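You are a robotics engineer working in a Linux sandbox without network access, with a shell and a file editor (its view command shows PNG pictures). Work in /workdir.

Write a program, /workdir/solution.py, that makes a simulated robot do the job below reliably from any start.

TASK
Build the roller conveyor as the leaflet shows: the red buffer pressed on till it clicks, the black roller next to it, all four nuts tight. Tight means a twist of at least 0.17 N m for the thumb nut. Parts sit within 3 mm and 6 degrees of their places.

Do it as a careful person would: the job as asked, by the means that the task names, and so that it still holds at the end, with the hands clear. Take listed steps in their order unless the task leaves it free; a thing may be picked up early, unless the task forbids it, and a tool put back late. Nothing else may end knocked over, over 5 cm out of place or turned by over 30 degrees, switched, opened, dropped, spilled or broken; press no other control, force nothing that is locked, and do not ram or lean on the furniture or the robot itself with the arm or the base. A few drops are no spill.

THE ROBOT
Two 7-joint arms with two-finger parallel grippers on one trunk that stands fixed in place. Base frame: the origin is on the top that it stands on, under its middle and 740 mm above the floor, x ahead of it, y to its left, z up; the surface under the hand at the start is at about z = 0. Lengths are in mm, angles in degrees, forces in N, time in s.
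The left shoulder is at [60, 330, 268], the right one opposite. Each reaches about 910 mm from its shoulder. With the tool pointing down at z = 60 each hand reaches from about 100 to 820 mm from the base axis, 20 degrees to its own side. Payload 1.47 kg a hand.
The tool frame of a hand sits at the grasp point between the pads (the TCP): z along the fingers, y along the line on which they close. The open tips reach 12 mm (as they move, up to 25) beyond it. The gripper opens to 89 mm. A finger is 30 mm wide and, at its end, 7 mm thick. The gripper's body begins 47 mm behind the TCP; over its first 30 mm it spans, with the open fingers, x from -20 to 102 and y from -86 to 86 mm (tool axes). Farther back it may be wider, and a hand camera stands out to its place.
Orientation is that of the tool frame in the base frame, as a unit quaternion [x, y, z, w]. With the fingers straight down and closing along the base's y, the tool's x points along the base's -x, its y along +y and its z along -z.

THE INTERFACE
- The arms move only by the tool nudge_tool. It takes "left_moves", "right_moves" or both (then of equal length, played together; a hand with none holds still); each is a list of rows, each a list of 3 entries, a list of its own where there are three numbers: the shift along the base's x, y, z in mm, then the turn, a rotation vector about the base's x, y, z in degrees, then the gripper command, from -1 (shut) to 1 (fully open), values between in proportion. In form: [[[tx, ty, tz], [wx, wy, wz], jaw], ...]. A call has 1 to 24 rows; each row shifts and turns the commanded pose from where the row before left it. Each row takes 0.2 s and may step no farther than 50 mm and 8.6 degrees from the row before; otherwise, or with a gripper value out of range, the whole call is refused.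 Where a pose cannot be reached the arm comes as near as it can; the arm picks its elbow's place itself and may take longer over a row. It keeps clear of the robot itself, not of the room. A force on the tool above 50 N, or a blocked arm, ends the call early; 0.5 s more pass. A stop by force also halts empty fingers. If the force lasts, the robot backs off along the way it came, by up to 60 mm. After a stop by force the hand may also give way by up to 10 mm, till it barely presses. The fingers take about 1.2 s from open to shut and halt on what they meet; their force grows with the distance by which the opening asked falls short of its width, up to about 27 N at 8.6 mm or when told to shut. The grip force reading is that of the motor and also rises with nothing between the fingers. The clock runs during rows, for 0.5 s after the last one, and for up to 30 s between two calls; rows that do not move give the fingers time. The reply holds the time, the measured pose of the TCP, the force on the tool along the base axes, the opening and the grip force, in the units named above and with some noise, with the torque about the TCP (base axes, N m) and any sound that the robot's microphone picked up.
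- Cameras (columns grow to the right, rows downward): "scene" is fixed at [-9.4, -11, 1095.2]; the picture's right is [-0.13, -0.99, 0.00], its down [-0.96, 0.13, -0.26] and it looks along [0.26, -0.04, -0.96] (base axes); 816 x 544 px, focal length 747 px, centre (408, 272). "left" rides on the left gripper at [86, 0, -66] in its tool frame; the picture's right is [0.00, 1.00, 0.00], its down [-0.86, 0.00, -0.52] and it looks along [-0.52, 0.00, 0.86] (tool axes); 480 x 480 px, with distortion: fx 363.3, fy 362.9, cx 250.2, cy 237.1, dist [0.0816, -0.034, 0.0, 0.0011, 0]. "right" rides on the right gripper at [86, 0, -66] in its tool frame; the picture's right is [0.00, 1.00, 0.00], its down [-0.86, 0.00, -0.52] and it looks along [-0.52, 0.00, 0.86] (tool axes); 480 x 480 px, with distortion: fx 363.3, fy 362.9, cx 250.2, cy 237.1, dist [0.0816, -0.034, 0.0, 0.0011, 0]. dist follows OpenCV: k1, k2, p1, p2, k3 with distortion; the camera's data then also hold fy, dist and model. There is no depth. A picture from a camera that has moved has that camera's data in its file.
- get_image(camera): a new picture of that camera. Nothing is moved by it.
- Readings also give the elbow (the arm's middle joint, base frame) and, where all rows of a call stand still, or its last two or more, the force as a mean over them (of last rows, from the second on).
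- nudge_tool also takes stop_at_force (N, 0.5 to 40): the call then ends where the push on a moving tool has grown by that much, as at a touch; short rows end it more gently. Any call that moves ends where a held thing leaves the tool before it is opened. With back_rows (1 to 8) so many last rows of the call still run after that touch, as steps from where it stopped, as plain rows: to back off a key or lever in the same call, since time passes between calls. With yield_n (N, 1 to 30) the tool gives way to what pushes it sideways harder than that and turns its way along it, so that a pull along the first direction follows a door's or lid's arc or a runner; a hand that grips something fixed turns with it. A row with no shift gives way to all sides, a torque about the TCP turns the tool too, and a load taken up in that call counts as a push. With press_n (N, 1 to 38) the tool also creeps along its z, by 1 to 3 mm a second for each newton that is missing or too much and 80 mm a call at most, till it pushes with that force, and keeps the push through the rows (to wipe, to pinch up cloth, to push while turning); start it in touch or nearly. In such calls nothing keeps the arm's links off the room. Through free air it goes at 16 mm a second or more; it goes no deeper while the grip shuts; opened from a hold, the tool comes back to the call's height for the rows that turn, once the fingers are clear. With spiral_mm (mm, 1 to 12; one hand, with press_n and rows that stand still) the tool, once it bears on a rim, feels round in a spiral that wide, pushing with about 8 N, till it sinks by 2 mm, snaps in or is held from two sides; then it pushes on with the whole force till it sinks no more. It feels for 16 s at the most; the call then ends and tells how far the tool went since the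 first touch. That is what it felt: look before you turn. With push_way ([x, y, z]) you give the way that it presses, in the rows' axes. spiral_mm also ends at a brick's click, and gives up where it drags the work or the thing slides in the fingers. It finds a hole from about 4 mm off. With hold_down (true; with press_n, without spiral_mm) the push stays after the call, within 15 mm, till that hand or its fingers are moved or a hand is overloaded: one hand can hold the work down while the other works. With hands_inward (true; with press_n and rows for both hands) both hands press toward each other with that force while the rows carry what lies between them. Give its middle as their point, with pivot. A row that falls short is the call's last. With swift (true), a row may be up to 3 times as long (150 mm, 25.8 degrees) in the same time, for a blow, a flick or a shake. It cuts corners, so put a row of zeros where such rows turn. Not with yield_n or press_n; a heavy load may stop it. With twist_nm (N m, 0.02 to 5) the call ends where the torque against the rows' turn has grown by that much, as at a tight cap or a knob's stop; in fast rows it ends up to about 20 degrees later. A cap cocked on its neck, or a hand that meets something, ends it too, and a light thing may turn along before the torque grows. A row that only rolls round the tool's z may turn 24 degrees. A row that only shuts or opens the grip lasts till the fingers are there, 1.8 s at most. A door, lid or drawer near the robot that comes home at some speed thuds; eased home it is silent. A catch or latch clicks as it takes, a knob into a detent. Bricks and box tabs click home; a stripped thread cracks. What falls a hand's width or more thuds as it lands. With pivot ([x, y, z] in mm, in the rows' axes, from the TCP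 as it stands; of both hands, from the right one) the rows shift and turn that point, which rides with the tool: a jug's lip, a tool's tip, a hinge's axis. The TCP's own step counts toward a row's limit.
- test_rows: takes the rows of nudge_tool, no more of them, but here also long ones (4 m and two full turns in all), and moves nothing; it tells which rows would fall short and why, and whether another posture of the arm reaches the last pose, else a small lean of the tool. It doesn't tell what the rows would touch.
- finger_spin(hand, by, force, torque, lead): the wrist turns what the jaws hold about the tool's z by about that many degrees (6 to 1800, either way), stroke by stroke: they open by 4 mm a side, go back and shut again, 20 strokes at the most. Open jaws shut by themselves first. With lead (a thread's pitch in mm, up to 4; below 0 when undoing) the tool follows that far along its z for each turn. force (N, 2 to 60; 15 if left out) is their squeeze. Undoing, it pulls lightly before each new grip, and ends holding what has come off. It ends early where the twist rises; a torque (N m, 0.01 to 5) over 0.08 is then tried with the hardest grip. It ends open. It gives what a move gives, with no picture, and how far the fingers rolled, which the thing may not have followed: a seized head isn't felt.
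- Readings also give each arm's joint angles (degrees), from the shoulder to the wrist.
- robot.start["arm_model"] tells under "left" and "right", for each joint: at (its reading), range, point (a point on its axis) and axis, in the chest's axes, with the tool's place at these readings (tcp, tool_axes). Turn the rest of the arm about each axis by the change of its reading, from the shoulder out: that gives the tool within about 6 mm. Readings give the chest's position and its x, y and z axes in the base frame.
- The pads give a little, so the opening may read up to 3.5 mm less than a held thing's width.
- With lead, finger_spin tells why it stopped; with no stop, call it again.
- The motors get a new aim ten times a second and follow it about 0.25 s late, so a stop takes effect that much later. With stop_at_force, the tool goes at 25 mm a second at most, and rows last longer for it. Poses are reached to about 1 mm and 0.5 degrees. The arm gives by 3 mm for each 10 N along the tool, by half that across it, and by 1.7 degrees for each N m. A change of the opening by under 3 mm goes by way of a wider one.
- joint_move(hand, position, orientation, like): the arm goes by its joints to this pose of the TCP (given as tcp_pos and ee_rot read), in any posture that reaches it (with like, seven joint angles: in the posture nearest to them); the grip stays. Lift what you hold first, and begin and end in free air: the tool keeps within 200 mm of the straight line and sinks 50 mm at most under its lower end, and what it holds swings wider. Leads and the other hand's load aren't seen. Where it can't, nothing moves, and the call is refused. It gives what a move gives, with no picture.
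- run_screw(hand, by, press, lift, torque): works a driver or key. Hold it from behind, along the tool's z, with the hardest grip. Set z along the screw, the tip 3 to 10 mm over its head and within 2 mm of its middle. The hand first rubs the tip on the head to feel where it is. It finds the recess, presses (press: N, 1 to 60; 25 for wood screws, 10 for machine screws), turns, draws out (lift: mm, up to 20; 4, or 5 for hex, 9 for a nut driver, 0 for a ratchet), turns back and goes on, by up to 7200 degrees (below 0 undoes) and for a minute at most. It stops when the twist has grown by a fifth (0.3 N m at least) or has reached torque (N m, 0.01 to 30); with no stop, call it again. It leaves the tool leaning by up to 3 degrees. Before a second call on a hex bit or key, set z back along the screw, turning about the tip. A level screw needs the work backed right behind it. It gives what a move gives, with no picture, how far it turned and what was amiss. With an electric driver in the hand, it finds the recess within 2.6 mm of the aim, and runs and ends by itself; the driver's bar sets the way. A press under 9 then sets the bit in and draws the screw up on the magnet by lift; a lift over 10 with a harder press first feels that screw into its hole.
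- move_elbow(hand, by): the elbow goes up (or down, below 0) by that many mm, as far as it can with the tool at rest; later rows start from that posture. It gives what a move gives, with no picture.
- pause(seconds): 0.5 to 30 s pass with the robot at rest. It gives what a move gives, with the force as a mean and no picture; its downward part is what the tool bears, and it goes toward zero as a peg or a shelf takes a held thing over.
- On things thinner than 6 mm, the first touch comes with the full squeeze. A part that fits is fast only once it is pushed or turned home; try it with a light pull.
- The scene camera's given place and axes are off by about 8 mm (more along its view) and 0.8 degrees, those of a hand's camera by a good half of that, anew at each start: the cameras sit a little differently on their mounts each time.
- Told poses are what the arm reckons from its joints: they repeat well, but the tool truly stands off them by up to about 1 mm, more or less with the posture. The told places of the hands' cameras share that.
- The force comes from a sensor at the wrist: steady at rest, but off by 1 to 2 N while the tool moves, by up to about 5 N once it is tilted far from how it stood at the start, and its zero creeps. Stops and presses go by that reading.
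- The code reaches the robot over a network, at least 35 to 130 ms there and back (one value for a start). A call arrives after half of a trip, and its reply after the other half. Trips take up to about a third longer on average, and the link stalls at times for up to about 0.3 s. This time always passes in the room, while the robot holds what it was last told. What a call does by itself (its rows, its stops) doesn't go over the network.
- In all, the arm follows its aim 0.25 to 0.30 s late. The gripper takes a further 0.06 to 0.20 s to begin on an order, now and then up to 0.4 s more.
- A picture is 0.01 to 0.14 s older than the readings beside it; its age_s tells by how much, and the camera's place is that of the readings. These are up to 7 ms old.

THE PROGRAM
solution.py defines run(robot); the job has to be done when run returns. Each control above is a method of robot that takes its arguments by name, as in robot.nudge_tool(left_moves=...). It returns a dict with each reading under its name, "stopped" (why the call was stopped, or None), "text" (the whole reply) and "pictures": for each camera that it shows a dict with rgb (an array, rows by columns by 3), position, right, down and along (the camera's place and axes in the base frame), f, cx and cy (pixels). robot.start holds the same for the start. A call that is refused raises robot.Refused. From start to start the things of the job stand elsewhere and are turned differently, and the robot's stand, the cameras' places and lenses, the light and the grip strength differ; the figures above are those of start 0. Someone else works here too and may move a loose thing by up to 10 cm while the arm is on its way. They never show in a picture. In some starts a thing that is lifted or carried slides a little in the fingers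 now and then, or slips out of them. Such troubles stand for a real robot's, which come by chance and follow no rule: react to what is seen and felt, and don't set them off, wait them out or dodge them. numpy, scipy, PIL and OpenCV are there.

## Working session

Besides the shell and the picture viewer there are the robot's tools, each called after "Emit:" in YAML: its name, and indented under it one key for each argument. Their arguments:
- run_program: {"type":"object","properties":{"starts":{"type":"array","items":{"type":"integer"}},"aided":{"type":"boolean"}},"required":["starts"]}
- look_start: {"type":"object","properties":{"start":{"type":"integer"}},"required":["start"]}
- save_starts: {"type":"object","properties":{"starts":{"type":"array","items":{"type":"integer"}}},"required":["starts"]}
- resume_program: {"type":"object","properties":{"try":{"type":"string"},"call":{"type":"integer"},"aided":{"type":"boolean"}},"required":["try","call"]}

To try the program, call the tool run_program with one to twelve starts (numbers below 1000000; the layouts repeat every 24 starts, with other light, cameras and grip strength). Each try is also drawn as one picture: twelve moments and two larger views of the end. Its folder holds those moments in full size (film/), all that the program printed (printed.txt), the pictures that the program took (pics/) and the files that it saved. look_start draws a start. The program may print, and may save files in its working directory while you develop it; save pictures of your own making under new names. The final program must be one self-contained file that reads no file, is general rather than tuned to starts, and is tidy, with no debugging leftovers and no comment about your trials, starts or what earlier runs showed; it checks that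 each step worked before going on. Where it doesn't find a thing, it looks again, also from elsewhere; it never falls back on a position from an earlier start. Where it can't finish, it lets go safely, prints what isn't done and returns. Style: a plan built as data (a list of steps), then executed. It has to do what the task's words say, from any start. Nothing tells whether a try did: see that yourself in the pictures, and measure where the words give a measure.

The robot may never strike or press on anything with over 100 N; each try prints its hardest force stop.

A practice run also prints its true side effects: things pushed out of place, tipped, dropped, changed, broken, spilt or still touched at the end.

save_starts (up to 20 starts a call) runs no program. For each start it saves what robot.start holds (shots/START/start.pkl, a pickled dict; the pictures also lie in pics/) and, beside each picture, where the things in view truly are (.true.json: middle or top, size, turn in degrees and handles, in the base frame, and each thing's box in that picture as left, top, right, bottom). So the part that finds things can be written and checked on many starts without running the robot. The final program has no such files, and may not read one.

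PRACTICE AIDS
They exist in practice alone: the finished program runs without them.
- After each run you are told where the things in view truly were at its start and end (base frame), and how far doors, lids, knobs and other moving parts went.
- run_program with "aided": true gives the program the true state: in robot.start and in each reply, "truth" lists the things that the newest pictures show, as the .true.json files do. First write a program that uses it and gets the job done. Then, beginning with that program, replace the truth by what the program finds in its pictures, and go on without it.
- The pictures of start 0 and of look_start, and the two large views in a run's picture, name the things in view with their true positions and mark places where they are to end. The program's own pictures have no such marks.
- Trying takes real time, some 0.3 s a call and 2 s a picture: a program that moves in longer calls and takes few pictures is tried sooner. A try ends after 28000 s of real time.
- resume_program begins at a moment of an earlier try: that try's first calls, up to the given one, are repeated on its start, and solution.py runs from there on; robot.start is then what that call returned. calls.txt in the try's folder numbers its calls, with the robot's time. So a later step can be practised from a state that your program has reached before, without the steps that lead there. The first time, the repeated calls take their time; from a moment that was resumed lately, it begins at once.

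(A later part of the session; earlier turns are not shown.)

```bash
cd /workdir; cat src/d_*.py src/e_*.py
```

```text
# ---------------------------------------------------------------------------------------------
# Finding things
# ---------------------------------------------------------------------------------------------

# How far a fit may shift and turn a thing that lies on a known level, and one that doesn't.
ON_A_LEVEL, ANYHOW = (8, 8, 0, 0, 0, 5), (8, 8, 8, 10, 10, 5)
WORK_AREA = ((40.0, -640.0), (600.0, 640.0))


class Sighting(NamedTuple):
    """A pose, with the shares of the outline that fits, of the surface that has its colour and that is in view."""
    pose: np.ndarray
    quality: float
    colour: float
    shown: float

    @property
    def likeness(self):
        return self.quality * self.colour

    @property
    def score(self):
        return self.likeness * self.shown


def judged(views, kind, pose, quality=1.0):
    points, normals = apply(pose, kind.surface.points), kind.surface.normals @ pose[:3, :3].T
    facing = np.array([(normals * unit(view.eye - points)).sum(1) for view in views])
    shown = np.array([view.shows(points) for view in views]) & (facing > 0.2)
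    if not shown.any():
        return Sighting(pose, 0.0, 0.0, 0.0)
    coloured = np.array([kind.coloured(view.hsv[cells]) * view.novel[cells]
                         for view in views for cells in [view.cells(points)]])
    return Sighting(pose, quality, np.average(coloured, weights=facing * shown), shown.sum() / (facing > 0.2).sum())


def refit(views, kind, guesses, spread=ON_A_LEVEL, reaches=(10, 5, 3, 2), axes=np.eye(4)):
    """The best sighting of a thing that lies near one of some guesses."""
    sightings = (judged(views, kind, *fit(views, guess, kind.outline, spread, reaches, axes)) for guess in guesses)
    return max(sightings, key=lambda sighting: sighting.likeness)


def lengthwise(pose, reach):
    """Guesses along a thing's length, where a fit is easily caught by the wrong edge."""
    count = min(math.ceil(reach / 2.5), 3)
    return [pose @ frame((shift, 0, 0)) for shift in np.linspace(-reach, reach, 2 * count + 1)]


def likely_spots(view, kind, rest, floor, area):
    """Where in an area of a level floor a view has edges that run as the thing's do, with its colour between them."""
    top_edges = apply(rest.pose, kind.outline(apply(inverse(rest.pose), (0, 0, FAR))).points)
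    size, height = np.linalg.norm(top_edges[:, :2], axis=1).max(), np.median(top_edges[:, 2])
    top = TopView(view, floor + height, np.clip(size / 25, 1.2, 3.5), np.add(area, [[-size], [size]]))
    eye = np.array((0, 0, FAR)) if area is WORK_AREA else view.eye - (*np.mean(area, 0), floor)

    def flattened(points):
        return (eye + (points - eye) * (eye[2] - height) / (eye[2] - points[:, 2:]))[:, :2]

    directions = [cv2.GaussianBlur(image, (0, 0), 0.7) for image in top.edge_directions()]
    colour = kind.coloured(hsv(top.rgb)) * top.novel * top.shown
    best, best_yaw = np.zeros_like(colour), np.zeros_like(colour)
    for yaw in np.linspace(0, rest.span, math.ceil(math.radians(rest.span) * size / top.step / 2) + 1):
        pose = level(0, 0, 0, yaw) @ rest.pose
        own_eye = apply(inverse(pose), eye)
        edges = moved(pose, kind.outline(own_eye))
        points = flattened(edges.points)
        along = unit(flattened(edges.points + edges.along) - points)
        body = apply(pose, kind.surface.points[kind.surface.normals @ unit(own_eye) > 0.4])
        agreement = (top.gather(directions[0], points, along[:, 1] ** 2 - along[:, 0] ** 2)
                     + top.gather(directions[1], points, -2 * along[:, 0] * along[:, 1]))
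        response = agreement * top.gather(colour, flattened(body[np.abs(body[:, 2] - height) < 35]))
        best_yaw[response > best] = yaw
        best = np.maximum(best, response)
    spots = ((top.corner + top.step * np.array(cell), best_yaw[cell]) for cell in top.peaks(best, 0.03, 9))
    return [level(*place, floor, yaw) @ rest.pose for place, yaw in spots
            if (area[0] <= place).all() and (place <= area[1]).all()]


def towards_eye(view, pose, rise):
    ray = view.eye - pose[:3, 3]
    return shifted(pose, ray * rise / ray[2])


def propped(views, view, kind, rest, spot):
    """Of the heights and slopes at which a spot looks much the same in one view, the one that suits all views best."""
    across = (spot @ inverse(rest.pose))[:3, 1]
    poses = (nudged(towards_eye(view, spot, height - spot[2, 3]), (0, 0, 0), slope * across)
             for height, slope in product(range(8, 95, 5), (0, -8, 8, -16, 16, -28, 28)))
    return max((judged(views, kind, pose) for pose in poses if Thing(kind, pose).points[:, 2].min() > -3),
               key=lambda sighting: sighting.score).pose


@dataclass(eq=False)
class Thing:
    kind: Kind
    pose: np.ndarray
    stray: bool = False

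    @property
    def points(self):
        return apply(self.pose, self.kind.surface.points)

    @property
    def quarters(self):
        """By how many quarter turns it lies over: the number of its rest."""
        return int(np.argmax([rest.pose[2, :3] @ self.pose[2, :3] for rest in self.kind.rests]))

    def alike(self):
        """The poses in which it looks the same."""
        rest = self.kind.rests[self.quarters]
        return [self.pose @ inverse(rest.pose) @ level(0, 0, 0, turn) @ rest.pose
                for turn in np.arange(0, 360, rest.span or 15)]

    def gap_to(self, other):
        return KDTree(self.points[:, :2]).query(other.points[:, :2])[0].min()

    def covers(self, other):
        """Whether some of it lies above another thing, so that that one can't be lifted."""
        underside, points = self.points[self.kind.surface.normals @ self.pose[2, :3] < -0.5], other.points
        gaps, nearest = KDTree(points[:, :2]).query(underside[:, :2], distance_upper_bound=2.5)
        over = np.isfinite(gaps)
        return bool((underside[over, 2] > points[nearest[over], 2] + 4).any())


class Bench:
    """What is known of the table: the fixed things, among them the parts already built in, and the loose ones."""

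    def __init__(self):
        self.fixed, self.loose = [Thing(FEET, np.eye(4))], []
        self.lost = []  # parts that have fallen, or weren't where they seemed to be

    def others(self, *without):
        return [thing for thing in self.fixed + self.loose if thing not in without]

    def all_of(self, kind):
        return [thing for thing in self.others() if thing.kind is kind]

    def missing(self, kind):
        return KIT.get(kind, 1) - len(self.all_of(kind))

    def obstacles(self, *without):
        return np.vstack([thing.points for thing in self.others(*without)])

    def floor_under(self, pose):
        """The plate or the holder that lies under a pose, if any."""
        for kind, (half_length, half_width, _) in FLOORS.items():
            for thing in self.all_of(kind):
                x, y, _ = apply(inverse(thing.pose), pose[:3, 3])
                if abs(x) < half_length and abs(y) < half_width:
                    return thing
        return None

    def contents(self, holder):
        return [thing for thing in self.loose if thing is not holder and self.floor_under(thing.pose) is holder]

    def on_plate(self):
        """The loose parts that reach over the base plate."""
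        to_plate, half = inverse(self.all_of(PLATE)[0].pose), np.array(FLOORS[PLATE][:2]) - 3
        return [thing for thing in self.loose
                if thing.stray and (np.abs(apply(to_plate, thing.points)[:, :2]) < half).all(1).any()]

    def hindrance(self, thing, *without):
        """What to take away to get at a part: a loose one that lies on it or at it, else the conveyor's top layer."""
        parts = [part for part in self.loose if part.kind in FITTINGS and part not in (thing, *without)]
        layers = ([part for part in self.fixed if part.kind in layer] for layer in LAYERS)
        top_layer = next(filter(None, layers), [])
        for candidates in ([part for part in parts if part.covers(thing)],
                           top_layer * any(part.covers(thing) for part in self.fixed),
                           [part for part in parts if part.gap_to(thing) < 15],
                           top_layer * (self.all_of(PLATE)[0].gap_to(thing) < 40)):
            if candidates:
                return min(candidates, key=thing.gap_to)
        return None

    def discounted(self, views, *without):
        for view in views:
            view.discount(self.others(*without))
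        return views

    def spots(self, view, kind, rest, height, area=WORK_AREA):
        """The likely spots for a thing, the best first. At height 0 it lies on whatever floor there is."""
        for spot in likely_spots(view, kind, rest, height, area):
            floor = self.floor_under(spot)
            if floor and not height:
                yield towards_eye(view, spot, FLOORS[floor.kind][2])
            elif height < DECK or floor and floor.kind is PLATE:
                yield spot

    def sightings(self, views, kind, rests, heights, least):
        """What each view by itself shows of a kind of thing, the best first, for as long as some are missing."""
        found = [(refit([view], kind, lengthwise(spot, kind.slack)), view)
                 for view, rest, height in product(self.discounted(views), rests, heights)
                 for spot in islice(self.spots(view, kind, rest, height), 5)]
        for sighting, view in sorted(found, key=lambda pair: -pair[0].score):
            if sighting.score < least or not self.missing(kind):
                return
            if judged(self.discounted([view]), kind, sighting.pose, sighting.quality).score > least:
                yield sighting.pose

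    def seek(self, views, kind):
        """Notes as many upright things of a kind as are missing, and what lies in their pockets."""
        if self.missing(kind):
            for pose in self.sightings(views, kind, kind.rests[:1], (0,), 0.15):
                (self.loose if kind in KIT else self.fixed).append(Thing(kind, pose))
        if kind in POCKETS and not self.missing(kind):
            holder, views = self.all_of(kind)[0], self.discounted(views)
            for pocket in POCKETS[kind]:
                self.look_into(views, {part: holder.pose @ pose for part, pose in pocket.items()})

    def look_into(self, views, pocket):
        """Notes which part lies in a pocket, by its colour."""
        seen = [(judged([view], kind, pose), kind) for view in views for kind, pose in pocket.items()]
        sighting, kind = max(seen, key=lambda pair: pair[0].score)
        settled = any(math.dist(thing.pose[:3, 3], sighting.pose[:3, 3]) < 9
                      for thing in self.loose + self.lost if thing.kind in pocket)
        if sighting.score > 0.45 and self.missing(kind) and not settled:
            self.loose.append(Thing(kind, sighting.pose))

    def traces(self, views, kind):
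        """Places to look at more closely for as long as parts of a kind are missing, the likeliest first."""
        wanted, tried = self.missing(kind), []
        for pose in self.sightings(views, kind, kind.rests, (0, HEAP, DECK), 0.08) if wanted else ():
            if len(tried) <= wanted + 1 and all(distance(pose, other) > 25 for other in tried):
                tried.append(pose)
                yield pose

    def identify(self, views, kind, trace):
        """The score and the pose of the best match for a part near a trace in close views, however it lies."""
        options, area = [], trace[:2, 3] + [[-45], [45]]
        for view, rest, height in product(self.discounted(views), kind.rests, (0, HEAP, DECK)):
            for spot, turn in product(islice(self.spots(view, kind, rest, height, area), 1 if height else 2),
                                      range(0, int(rest.span) or 1, 180)):
                spot = nudged(spot, (0, 0, 0), (0, 0, turn))
                tries = [(spot, ANYHOW), (propped(views, view, kind, rest, spot), ANYHOW), (spot, ON_A_LEVEL)]
                for guess, spread in tries[:2] if height else tries:
                    sighting = refit(views, kind, lengthwise(guess, kind.slack), spread)
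                    oddness = (spread is ANYHOW) + (rest is not kind.rests[0])
                    if Thing(kind, sighting.pose).points[:, 2].min() > -3:
                        options.append((sighting.likeness * sighting.shown ** 0.5 * 0.85 ** oddness, sighting.pose))
        return max(options, key=lambda option: option[0], default=(0, trace))


# ---------------------------------------------------------------------------------------------
# An arm
# ---------------------------------------------------------------------------------------------

TRAVEL_HEIGHT, LOOK_DISTANCE = 150.0, 50.0
LEAST_RADIUS, MOST_RADIUS = 178.0, 680.0  # the ring round its foot in which an arm reaches down to the table
WRIST_LENGTH, WRIST_OFFSET = 247.0, 76.0  # how far the wrist's joint lies behind the TCP, and beside the tool's axis
HEADING_SPAN = 135.0  # how far the wrist turns either way from its middle heading
PARKED_JOINTS = (45.0, -80.0, -45.0, 133.0, -50.0, 113.0, -25.0)


class Trouble(Exception):
    """A step did not go as it should."""


def cleared(tool):
    """A tool pose brought to the height for travelling: back along its axis, or straight up if that is flat."""
    rise = max(TRAVEL_HEIGHT - tool[2, 3], 0)
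    return backed(tool, rise / -tool[2, 2]) if tool[2, 2] < -0.7 else raised(tool, rise)


class Arm:
    """One arm with its gripper and camera. It keeps track of the pose that it was last told."""

    def __init__(self, robot, side, sounds):
        self.robot, self.side, self.sounds = robot, side, sounds
        self.outward = 1 if side == "left" else -1
        self.foot = level(60, 330 * self.outward, 0)
        self.middle_heading = 150.0 * self.outward
        self.parking = tool_pose((250, 560 * self.outward, 280), self.middle_heading)
        self.mount, self.plate = CAMERA_ON_TOOL, None
        self.read(robot.start)
        self.aim, self.gap = self.pose, FULL_OPENING

    def listen(self, reply):
        self.sounds += re.findall(r"snap|click|pop", str(reply.get("heard", "")))

    def read(self, reply):
        self.pose = frame(reply[f"{self.side}_tcp_pos"])
        self.pose[:3, :3] = Rotation.from_quat(reply[f"{self.side}_ee_rot"]).as_matrix()
        self.opening = reply[f"{self.side}_opening"]
        self.joints = np.array(reply[f"{self.side}_joint angles"])
        self.stopped = "out of reach" if "out of reach" in reply["text"] else reply.get("stopped")
        self.listen(reply)

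    def heading(self, pose):
        """A tool pose's yaw, counted so that the wrist can turn straight from one to another."""
        return self.middle_heading + wrapped(yaw_of(pose) - self.middle_heading)

    def row(self, shift=(0, 0, 0), turn=(0, 0, 0)):
        return [[float(v) for v in shift], [float(v) for v in turn], 2 * self.gap / FULL_OPENING - 1]

    def rows_between(self, start, end, step, turn_step):
        yaws = self.heading(start), self.heading(end)
        tilts = [frame(turn=(0, 0, -yaw)) @ shifted(pose, -pose[:3, 3]) for yaw, pose in zip(yaws, (start, end))]
        shift, turn, tilt = end[:3, 3] - start[:3, 3], yaws[1] - yaws[0], turn_between(*tilts)
        count = math.ceil(max(np.linalg.norm(shift) / step, (abs(turn) + np.linalg.norm(tilt)) / turn_step, 1))
        poses = [level(*(start[:3, 3] + part * shift), yaws[0] + part * turn) @ frame(turn=part * tilt) @ tilts[0]
                 for part in np.linspace(0, 1, count + 1)]
        return [self.row(shift / count, turn_between(a, b)) for a, b in zip(poses, poses[1:])]

    def rows(self, poses, step, turn_step=8.4):
        return [row for a, b in zip([self.aim, *poses], poses) for row in self.rows_between(a, b, step, turn_step)]

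    def play(self, rows, **options):
        """Plays rows and tells whether they ran to their end."""
        for first in range(0, len(rows), 24):
            self.read(self.robot.nudge_tool(**{f"{self.side}_moves": rows[first:first + 24]}, **options))
            if self.stopped:
                self.aim = self.pose
                return False
        return True

    def attempt(self, *poses, step=45.0, rest=0, **options):
        """Moves through poses, rests for so many rows, and tells whether nothing stopped it."""
        rows = self.rows(poses, step) + [self.row()] * rest
        self.aim = poses[-1]
        if not self.play(rows, **options):
            return False
        drift = self.pose[:3, 3] - self.aim[:3, 3]
        self.aim = nudged(self.aim, 0.3 * drift, 0.3 * turn_between(self.aim, self.pose))
        return True

    def move(self, *poses, **options):
        if not self.attempt(*poses, **options):
            raise Trouble(f"the {self.side} arm was stopped ({self.stopped})")

    def way_to(self, goal):
        """The poses that lead up, over everything on the table, and down to a goal."""
        up, over = (cleared(tool) for tool in (self.aim, goal))
        return [pose for pose, end in ((up, self.aim), (over, goal)) if pose[2, 3] > end[2, 3] + 1] + [goal]

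    def travel(self, goal, step=45.0):
        self.move(*self.way_to(goal), step=step, rest=3)

    def may_reach(self, pose):
        """Whether a pose is worth testing: in the arm's ring, not far on the other side, the wrist off the table."""
        wrist = backed(pose, WRIST_LENGTH)
        outwards = unit((pose - self.foot)[:2, 3]) @ pose[:2, 2]
        return (LEAST_RADIUS <= distance(wrist, self.foot) <= MOST_RADIUS and distance(pose, self.foot) > 110
                and pose[1, 3] * self.outward > -200 and wrist[2, 3] - WRIST_OFFSET * max(outwards, 0) > 90
                and abs(self.heading(pose) - self.middle_heading) <= HEADING_SPAN)

    def reaches(self, goal, *onward):
        rows = self.rows(self.way_to(goal) + list(onward), 1000, 60)
        return "fall short" not in self.robot.test_rows(**{f"{self.side}_moves": rows})["text"]

    def grip(self, gap):
        self.gap = gap
        self.play([self.row()])

    def holds(self, width):
        return abs(self.opening - width) < 3.5

    def release(self, gap):
        self.grip(gap)
        self.move(backed(self.aim, LOOK_DISTANCE), step=20, rest=2)

    def settle(self, goal, shift=0.35, turn=0.15):
        """Comes closer to a pose than one move does. The joints stick, so each try takes a run-up."""
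        for _ in range(5):
            self.move(nudged(goal, (0, 0, 4), (0, 0, 1.5)), goal, rest=2)
            if distance(goal, self.pose) < shift and abs(turn_between(self.pose, goal)[2]) < turn:
                return

    def look(self):
        reply = self.robot.get_image(camera=self.side)
        self.listen(reply)
        return View(reply["pictures"][self.side], self.pose[:3, 3], self.opening, self.mount)

    def look_from(self, pose):
        self.travel(pose)
        return self.look()

    def park(self):
        """Goes aside. Joints that have wound up, or that keep it from getting there, are set back high in the air."""
        if distance(self.aim, self.parking) < 20:
            return
        arrived = self.attempt(*self.way_to(self.parking), rest=3)
        if arrived and np.abs(self.joints - PARKED_JOINTS)[:3].max() < 80:
            return
        self.attempt(at_height(self.aim, self.parking[2, 3]), rest=2)
        if self.pose[2, 3] < self.parking[2, 3] - 30:
            raise Trouble(f"the {self.side} arm doesn't get up ({self.stopped})")
        self.read(self.robot.joint_move(hand=self.side, position=self.parking[:3, 3].tolist(), like=list(PARKED_JOINTS),
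                                        orientation=Rotation.from_matrix(self.parking[:3, :3]).as_quat().tolist()))
        self.aim = self.pose

    def screw_down(self, turn, pitch, torque):
        """Turns a nut stroke by stroke, brings the open hand round again, and tells whether the torque was reached."""
        yaw, wrist = yaw_of(self.pose), self.joints[-1]
        self.read(self.robot.finger_spin(hand=self.side, by=turn, lead=pitch, torque=torque))
        tight = "torque asked for" in str(self.stopped)
        back = (wrist - self.joints[-1]) * self.outward
        back += wrapped(yaw - yaw_of(self.pose) - back)
        count = int(abs(back) / 23) + 1
        self.play([self.row(turn=(0, 0, back / count))] * count + [self.row()] * 2)
        self.aim = self.pose
        return tight


def calibrated(views, plate):
    """The camera's place on the tool and the plate's pose that explain several views of the plate."""
    def applied(values):
        for view in views:
            view.remount(CAMERA_ON_TOOL @ frame(values[:3], values[3:6]))
        return plate @ level(*values[6:8], 0, values[8])

    def misses(values):
        return misses_of(matches, applied(values))

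    values = np.zeros(9)
    for reach in (20, 12, 8, 4, 3, 2):
        pose = applied(values)
        matches = [match_edges(view, pose, PLATE.outline, reach) for view in views]
        if None in matches:
            raise Trouble("the base plate is out of sight")
        values = solve(misses, values, (5, 5, 5, 0.6, 0.6, 0.6, 20, 20, 10), max(reach / 4, 0.4))
    if np.mean(np.abs(misses(values)) < 1.5) < 0.8:
        raise Trouble("the views of the base plate don't agree")
    return CAMERA_ON_TOOL @ frame(values[:3], values[3:6]), applied(values)
```

```bash
cd /workdir; cat src/f_*.py src/h_*.py; cat dev/rec.py dev/inject.py
```

```text
# ---------------------------------------------------------------------------------------------
# Ways to take hold of things
# ---------------------------------------------------------------------------------------------

TIP_MARGIN = 1.5  # how far the fingers stay above the floor
ROLLS, LEANS, DEPTHS = (0, -10, 10, -20, 20), (0, -15, 15, 30), (7, 4, 1.5, -1)


class Grasp(NamedTuple):
    """The tool's pose in a thing's frame, the width held, the opening to come with, and how unwelcome it is.

    With a roll, the hand comes in turned about the thing's length, and the thing follows as it is gripped.
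    """
    tool: np.ndarray
    width: float
    gap: float
    cost: float = 0.0
    roll: np.ndarray = np.eye(4)

    def on(self, pose):
        return pose @ self.roll @ self.tool

    def squared(self, held):
        """A thing's pose in the tool's frame, once the pads have centred it and turned it parallel to themselves."""
        result = inverse(self.tool)
        result[[0, 2], 3] = held[[0, 2], 3]
        return result


def bar_grasps(heights, offsets):
    """Grasps from the middle towards the camera's side, so that the camera sees most of the bar."""
    return [Grasp(tool_pose((-offset, 0, height), 0), 16, 23, abs(offset - offsets[0]) / 15 + (height - heights[0]) / 3)
            for height, offset in product(heights, offsets)]


# The grasps for upright things. The board is held across two of its pegs, the cradle by a side.
GRASPS = {
    SLEEVE: [Grasp(tool_pose((0, 0, 21), 0), 18, 28)],
    BUFFER: [Grasp(tool_pose((0, 0, 17), 0), 22, 32)],
    NUT: [Grasp(tool_pose((0, 0, 19.5), 0), 23.5, 34)],
    RAIL: bar_grasps((18, 22), (40, 25, 55)),
    GUIDE: bar_grasps((23.5,), (40, 20, 60, 80)),
    ROLLER: [Grasp(tool_pose((0, 0, 17), 0), 19, 27)],
    BRAKE: [Grasp(tool_pose((0, 0, 17), 0), 19, 27)],
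    BOARD: [Grasp(tool_pose((x, PEG_PITCH / 2, BOARD_TOP + 24), yaw), PEG_PITCH + 5, 70, abs(x) / 50)
            for x, yaw in product((-PEG_PITCH, 0, PEG_PITCH), (0, 180))],
    CRADLE: [Grasp(tool_pose((x, CRADLE_SIDES[1], 34.5), yaw), 12, 24, abs(x) / 25)
             for x, yaw in product(range(-105, 106, 21), (0, 180))],
}


def half_size(kind, quarters):
    return np.abs(apply(kind.rests[quarters].pose, kind.surface.points)).max(0)[:2]


def sides_of(kind, quarters):
    """Pairs of sides to close on: heading, width, offsets along them, depths of the tips under the middle, rolls."""
    length, width = 2 * half_size(kind, quarters)
    if kind in BARS:
        return [(0, width, range(-100, 101, 20), DEPTHS, ROLLS)]
    if kind in ROLLERS:
        return [(0, width, range(-36, 37, 12), DEPTHS, ROLLS), (90, ROLLER_BODY, (-8, 0, 8), (-4,), (0,))]
    if quarters % 2:
        return [(0, width, np.linspace(-length, length, 5) / 2, DEPTHS, ROLLS), (90, length, (-8, 0, 8), DEPTHS, ROLLS)]
    return [(0, width, (-8, 0, 8), DEPTHS[:3], ROLLS)]


def makeshift_grasps(kind, quarters):
    """Grasps that are only good for carrying a part elsewhere: off its middle, shallow, or leaning out of the way."""
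    rest, grasps = kind.rests[quarters].pose, []
    for heading, width, offsets, depths, rolls in sides_of(kind, quarters):
        to_part = inverse(rest) @ level(0, 0, rest[2, 3], heading)
        for offset, depth, roll, yaw, lean in product(offsets, depths, rolls, (0, 180), LEANS):
            tool = backed(to_part @ tool_pose((offset, 0, 0), yaw, lean), tip_reach(width) - depth)
            cost = 2.5 * abs(offset) / max(offsets) + abs(lean) / 20 + abs(roll) / 10 - depth / 3
            grasps.append(Grasp(tool, width, width + 7 + abs(roll) / 5, cost, frame(turn=roll * to_part[:3, 0])))
            if not roll:
                grasps.append(Grasp(tool, width, width + 3.6, cost + 4))
    return grasps


def tipping_grasp(kind, quarters):
    """A grasp from which the hand can lean over by a quarter turn, and set a round part down in its previous rest."""
    width = 2 * half_size(kind, quarters)[1]
    grasp = inverse(kind.rests[quarters].pose) @ tool_pose((0, 0, 0), 180, -20)
    for rest in (kind.rests[quarters].pose, kind.rests[quarters - 1].pose):
        grasp = inverse(rest) @ raised(rest @ grasp, TIP_MARGIN - lowest(rest @ grasp, width))
    return Grasp(grasp, width, width + 10)


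def passing_grasp(kind, quarters, end):
    """A grasp towards one end (1 or -1) of a bar, which leaves room for the other hand."""
    width = 2 * half_size(kind, quarters)[1]
    tool = tool_pose((60 * end, 0, TIP_REACH + 3), 90 - 90 * end)
    return Grasp(inverse(kind.rests[quarters].pose) @ tool, width, width + 9)


def righting_grasps(kind, quarters):
    if kind in BARS:
        return [passing_grasp(kind, quarters, end) for end in (1, -1)]
    return [tipping_grasp(kind, quarters)]


def room_for(tool, openings, obstacles):
    """How much room the hand has at a pose; none if it is too near the table."""
    if lowest(tool, min(openings)) < TIP_MARGIN - 0.5:
        return 0.0
    return min(clearance(tool, opening, obstacles) for opening in openings)


@dataclass
class Load:
    """A part in the fingers, with its pose in the tool's frame and the rest that it was taken from."""
    kind: Kind
    held: np.ndarray
    width: float
    quarters: int


def in_hand(view, load):
    """Where a held part is now. A picture tells depth poorly, so it has moved down or tilted only if that shows."""
    def after(slips):
        guesses = [view.tool @ frame(slip) @ load.held for slip in slips]
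        return refit([view], load.kind, guesses, (5, 0.3, 5, 0, 8, 0.1), (18, 12, 7, 3, 2), view.tool)

    steady = refit([view], load.kind, [view.tool @ load.held], (2, 0.3, 0, 0, 0.3, 0.1), (7, 3, 2), view.tool)
    slid = after(product((0, -5, 5), (0,), (0, 5)))
    if max(steady.likeness, slid.likeness) < 0.25 and load.kind in BARS:
        slid = after(product(range(-96, 97, 12), (0,), (0,)))
    change = inverse(view.tool) @ slid.pose - load.held
    has_slid = abs(change[2, 3]) > 2 or abs(change[0, 3]) > 2 or np.abs(change[:3, :3]).max() > 0.03
    return slid if has_slid and slid.likeness > steady.likeness + 0.05 else steady


class Fitting(NamedTuple):
    """How a part goes in: how far it slides after it first meets its place, and the opening to let go with."""
    depth: float
    release: float


FITTINGS = {SLEEVE: Fitting(78, 28), RAIL: Fitting(48, 24), ROLLER: Fitting(9, 23.5), BRAKE: Fitting(9, 23.5),
            BUFFER: Fitting(12, 32), GUIDE: Fitting(26, 23), NUT: Fitting(6, 32)}
# Where a part is offered in turn if it doesn't go in: shifts along the tool's x and y, and a turn.
OFFERS = ((0, 0, 0), (0, 0, 0), (0.9, 0, 0), (-0.9, 0, 0), (0, 0.8, 0), (0, -0.8, 0), (0, 0, 0.4), (0, 0, -0.4),
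          (1.8, 0, 0), (-1.8, 0, 0), (1, 1, 0), (-1, -1, 0), (1, -1, 0), (-1, 1, 0))


# ---------------------------------------------------------------------------------------------
# The plan. Places are in the base plate's frame, whose x runs along its arrow.
# ---------------------------------------------------------------------------------------------

class Step(NamedTuple):
    """A skill with its arguments. With a test, the step is open for as long as that fails; else till it has run."""
    name: str
    skill: Callable
    arguments: tuple = ()
    test: Callable = None


def installing(kind, places):
    return [Step(f"{kind.name} {number} of {len(places)} in its place", Builder.install, (kind, place), Builder.installed)
            for number, place in enumerate(places, 1)]


SIDES = (46.0, -46.0)
BUILDING = [
    Step("find the base plate", Builder.find_plate),
    Step("calibrate the left camera", Builder.calibrate, ("left",)),
    Step("calibrate the right camera", Builder.calibrate, ("right",)),
    Step("find the parts", Builder.survey),
    *installing(SLEEVE, [level(*stud, 23) for stud in STUDS]),
    *installing(RAIL, [level(0, y, 49) for y in SIDES]),
    *installing(ROLLER, [level(x, 0, 54, 90) for x in NOTCHES[:-1]]),
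    *installing(BRAKE, [level(NOTCHES[-1], 0, 54, 90)]),
    *installing(BUFFER, [level(*POST, 66)]),
    Step("red buffer pressed till it clicks", Builder.press_home),
    *installing(GUIDE, [level(0, y, 67) for y in SIDES]),
    *installing(NUT, [level(*stud, 88) for stud in STUDS]),
    *(Step(f"thumb nut {number} tight", Builder.tighten, (level(*stud, 82),)) for number, stud in enumerate(STUDS, 1)),
]
TIDYING = [
    Step("hand empty", Builder.clear_hand),
    Step("peg board back in its place", Builder.put_back, (BOARD,)),
    Step("roller cradle back in its place", Builder.put_back, (CRADLE,)),
    Step("hands clear", Builder.retire),
]
ATTEMPTS = 15


def carry_out(builder, steps):
    """Works at the first open step, with a clear hand and a new look round after each trouble. Gives those left."""
    attempts, finished, troubled = Counter(), set(), False

    def is_done(step):
        return step.name in finished and (not step.test or step.test(builder, *step.arguments))

    while (left := list(dropwhile(is_done, steps))) and attempts[left[0].name] < ATTEMPTS:
        step = left[0]
        attempts[step.name] += 1
        try:
            if troubled:
                builder.recover()
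            step.skill(builder, *step.arguments)
            finished.add(step.name)
            troubled = False
        except (Trouble, builder.robot.Refused) as trouble:
            print(f"{step.name}: {trouble}")
            troubled = True
    return [step for step in left if not is_done(step)]


def run(robot):
    builder = Builder(robot)
    undone = carry_out(builder, BUILDING)
    for step in TIDYING:
        undone += carry_out(builder, [step])
    print("Not done: " + "; ".join(step.name for step in undone) if undone else "The conveyor is built.")


# ---- dev recorder ----
import pickle as _pk, time as _time, os as _os, traceback as _tb, random as _random
np.set_printoptions(suppress=True, precision=2, linewidth=200)
_out = open('out.txt', 'w')
_cfg = eval(open('/workdir/dev/config.txt').read())
def P(*a): print(*a, file=_out, flush=True)
def xyz(T): return np.r_[T[:3, 3], yaw_of(T)].round(2)
def tilt(T): return round(math.degrees(math.acos(min(1, abs(T[2, :3]).max()))), 1)
class Rec:
    def __init__(s, robot, n=0):
        s._r = robot; s.start = robot.start; s.Refused = robot.Refused; s.n = n; s.f = open('calls.pkl', 'wb'); s.clock = 0
    def __getattr__(s, name):
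        def call(**k):
            t = _time.time(); r = getattr(s._r, name)(**k); s.n += 1; s.clock = r.get('clock', s.clock)
            _pk.dump((name, k, dict({a: b for a, b in r.items() if a != 'pictures'}, wall=_time.time()-t, n=s.n)), s.f); s.f.flush()
            if name == 'test_rows' and 'fall short' in r['text']: P('    test_rows', r['text'][:110])
            if name == 'joint_move': P('    JOINT_MOVE', k['hand'], r[k['hand'] + '_joint angles'])
            if name == 'finger_spin': P('    spin', r.get('fingers rolled'), r.get('strokes'), r[k['hand'] + '_tcp_pos'], r[k['hand'] + '_contact_force'], s.clock)
            if r.get('heard'): P('    HEARD', r['heard'])
            if r.get('stopped') and name != 'test_rows' and 'as much as was asked' not in r['stopped']:
                P('    STOP', s.n, r['stopped'][:100], *[r[a + '_tcp_pos'] for a in ('left', 'right') if a + '_moves' in k])
            return r
        return call
_vf = open('views.pkl', 'wb')
_nv = [0]
_View = View.__init__
def _view(self, pic, tcp, opening, mount):
    _View(self, pic, tcp, opening, mount); self.number = _nv[0]; _nv[0] += 1
    _pk.dump(dict(pic=pic, tcp=tcp, opening=opening, mount=mount, call=_B[0].robot.n), _vf); _vf.flush()
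View.__init__ = _view
_KINDS = {k.name: k for k in (*KIT, PLATE, LEAFLET, FEET)}
def _plain(b):
    T = lambda L: [(t.kind.name, t.pose, t.stray) for t in L]
    return dict(n=b.robot.n, arms=[{k: v for k, v in vars(a).items() if k not in ('robot', 'sounds')} for a in (b.left, b.right)], arm=b.arm.side, sounds=list(b.sounds), failed=list(b.failed),
                fixed=T(b.bench.fixed), loose=T(b.bench.loose), lost=T(b.bench.lost), slid={k.name: v.copy() for k, v in b.slid.items()},
                load=b.load and (b.load.kind.name, b.load.held, b.load.width, b.load.quarters))
def _restore(b, d):
    b.robot.n = d['n']; b.sounds += d['sounds']
    for a, s in zip((b.left, b.right), d['arms']): vars(a).update(s)
    b.arm = getattr(b, d['arm'])
    for key in ('fixed', 'loose', 'lost'): setattr(b.bench, key, [Thing(_KINDS[k], p, s) for k, p, s in d[key]])
    if not b.bench.all_of(FEET): b.bench.fixed.insert(0, Thing(FEET, np.eye(4)))
    b.failed = d.get('failed', [])
    b.slid = {_KINDS[k]: v for k, v in d['slid'].items()}
    b.load = d['load'] and Load(_KINDS[d['load'][0]], *d['load'][1:])
_lf = open('looks.pkl', 'wb')
def _note(what, view, kind, guess, pose, s=()):
    _pk.dump(dict(what=what, view=view.number, kind=kind.name, guess=guess, pose=pose, s=tuple(s)), _lf); _lf.flush()
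_quiet = [0]
_refit = refit
def refit(views, kind, guesses, *a):
    s = _refit(views, kind, guesses, *a); guess = guesses[len(guesses) // 2]
    if not _quiet[0]:
        P(f'   v{views[0].number} refit {kind.name}', xyz(s.pose), 'd', (s.pose - guess)[:2, 3].round(1), np.round(s[1:], 2)); _note('refit', views[0], kind, guess, s.pose, s[1:])
    return s
_in_hand = in_hand
def in_hand(view, load):
    _quiet[0] += 1; s = _in_hand(view, load); _quiet[0] -= 1; h = inverse(view.tool) @ s.pose
    P(f'   v{view.number} held', load.held[:3, 3], '->', h[:3, 3], turn_between(load.held, h), np.round(s[1:], 2), view.opening, 'SLID' * bool(np.abs(h - load.held).max() > 2)); _note('held', view, load.kind, view.tool @ load.held, s.pose, s[1:])
    return s
def _wrap(cls, name, after, quiet=False):
    f = getattr(cls, name)
    def g(self, *a, **k):
        _quiet[0] += quiet; t = _time.process_time()
        try: r = f(self, *a, **k)
        finally: _quiet[0] -= quiet
        _cpu[0] = round(_time.process_time() - t, 1); after(self, r, *a); return r
    setattr(cls, name, g)
_cpu = [0]
def _seek(s, r, v, k):
    P('   seek', k.name, [w.number for w in v], [xyz(t.pose).round(1).tolist() for t in s.all_of(k) if t in s.loose or k not in KIT], 'missing', s.missing(k),
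      *[[(t.kind.name[:3], *t.pose[:2, 3].round().astype(int).tolist()) for t in s.contents(h)] for h in s.all_of(k) if k in POCKETS])
_wrap(Bench, 'seek', _seek, True)
_ident = Bench.identify
def _identify(s, views, kind, trace):
    _quiet[0] += 1; t0 = _time.process_time(); sc, p = _ident(s, views, kind, trace); _quiet[0] -= 1
    P('   IDENT', kind.name, [v.number for v in views], xyz(trace).round(), '->', round(float(sc), 2), xyz(p).round().astype(int).tolist(), 'q', Thing(kind, p).quarters, 'tilt', tilt(p), round(_time.process_time() - t0))
    for v in views: _note('ident', v, kind, trace, p)
    return sc, p
Bench.identify = _identify
_traces = Bench.traces
def _traces2(s, views, kind):
    it = _traces(s, views, kind)
    while True:
        _quiet[0] += 1; p = next(it, None); _quiet[0] -= 1
        if p is None: return
        yield p
Bench.traces = _traces2
_wrap(Bench, 'hindrance', lambda s, r, t, *a: P('   HINDRANCE of', t.kind.name, r and (r.kind.name, xyz(r.pose).round(), r in s.fixed)))
_wrap(Builder, 'choose_grasp', lambda s, r, t, g, *a: P('   grasp', len(g), r and (s.arm.side, r[0].kind.name, xyz(r[1].on(r[0].pose)), 'tilt', tilt(r[1].on(r[0].pose)), round(float(r[1].cost), 1)), _cpu[0]))
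_wrap(Builder, 'take_hold', lambda s, r, t, g: P('   hold', xyz(s.arm.pose), s.arm.opening))
_wrap(Builder, 'lower', lambda s, r, g, d: P('   lower', r, 'off', (s.arm.pose - g)[:3, 3], turn_between(g, s.arm.pose)[2].round(2), 'goal', xyz(g)))
_wrap(Builder, 'way_out', lambda s, r, *a: P('   way out', r, _cpu[0]))
_wrap(Builder, 'set_down', lambda s, r, q: P('   SET DOWN', q, xyz(s.bench.loose[-1].pose), 'tool', xyz(s.arm.pose), s.arm.joints, _cpu[0]))
_wrap(Builder, 'pass_over', lambda s, r: P('   PASSED', s.arm.side, s.arm.opening))
_recover, _nrec = Builder.recover, [0]
def _rec(b):
    _nrec[0] += 1; _pk.dump(_plain(b), open(f'recover{_nrec[0]}.pkl', 'wb')); P(f'   recover{_nrec[0]} call {b.robot.n}'); _recover(b)
    _pk.dump(_plain(b), open(f'surveyed{_nrec[0]}.pkl', 'wb')); P(f'   surveyed{_nrec[0]} call {b.robot.n}')
Builder.recover = _rec
_print = print
def print(*a, **k):
    _print(*[str(x)[:150] for x in a], **k) if 'file' not in k else _print(*a, **k)
    if 'file' not in k: _print('!!!', *a, file=_out, flush=True)
_T0 = _time.time()
_PLAN, _run, _init, _B = BUILDING + TIDYING, run, Builder.__init__, [None]
_step = [-1]
def _logged(i, step):
    def skill(builder, *a):
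        if _step[0] != i:
            _step[0] = i
            if not _os.path.exists(f'state{i}.pkl'): _pk.dump(_plain(builder), open(f'state{i}.pkl', 'wb'))
            P(f'== {i} {step.name}  call {builder.robot.n} clock {builder.robot.clock} wall {_time.time() - _T0:.0f}')
        if _cfg.pop('recover', 0): builder.recover()
        if i < _cfg.get('first', 0) and (not step.test or step.test(builder, *a)): return
        return step.skill(builder, *a)
    return step._replace(skill=skill)
def _binit(self, r):
    _init(self, r); _B[0] = self
    if _cfg.get('state'): _restore(self, _pk.load(open('/workdir/runs/' + _cfg['state'] + '.pkl', 'rb')))
Builder.__init__ = _binit
if _cfg.get('hook'): exec(open('/workdir/dev/' + _cfg['hook'] + '.py').read())
def run(robot):
    global BUILDING, TIDYING
    keep = _cfg.get('only') or range(_cfg.get('last', 99))
    BUILDING, TIDYING = ([_logged(i, s) for i, s in enumerate(_PLAN) if i in keep and any(s is t for t in L)] for L in (BUILDING, TIDYING))
    r = Rec(robot)
    try: _run(r)
    except Exception: P(_tb.format_exc()); raise
    P('END clock', r.clock, 'wall', round(_time.time() - _T0))
# drops parts on purpose: once for each step in _cfg['drop'] (or any step, with chance _cfg['p'])
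_rng = _random.Random()
_dropped = set()
_insert = Builder.insert
def _insert2(self, place):
    i = _step[0]; arm = self.arm; load = self.load
    if i not in _dropped:
        _dropped.add(i)
        if i in _cfg.get('drop', range(99)) and _rng.random() < _cfg.get('p', 1):
            goal = raised(place @ inverse(load.held), FITTINGS[load.kind].depth + 14)
            rows = arm.rows(arm.way_to(goal), 30)
            k = _rng.randint(int(_cfg.get('lo', 0.2) * len(rows)), int(_cfg.get('hi', 0.9) * len(rows)))
            jaw = 2 * (load.width + 14) / FULL_OPENING - 1
            rows = rows[:k] + [[a, b, jaw] for a, b, _ in rows[k:k + 5]]
            arm.play(rows + [[[0, 0, 0], [0, 0, 0], jaw]] * 4); arm.aim = arm.pose
            P('   INJECT', load.kind.name, k, len(rows), xyz(arm.pose)); arm.grip(0)
            return False
    return _insert(self, place)
Builder.insert = _insert2
```

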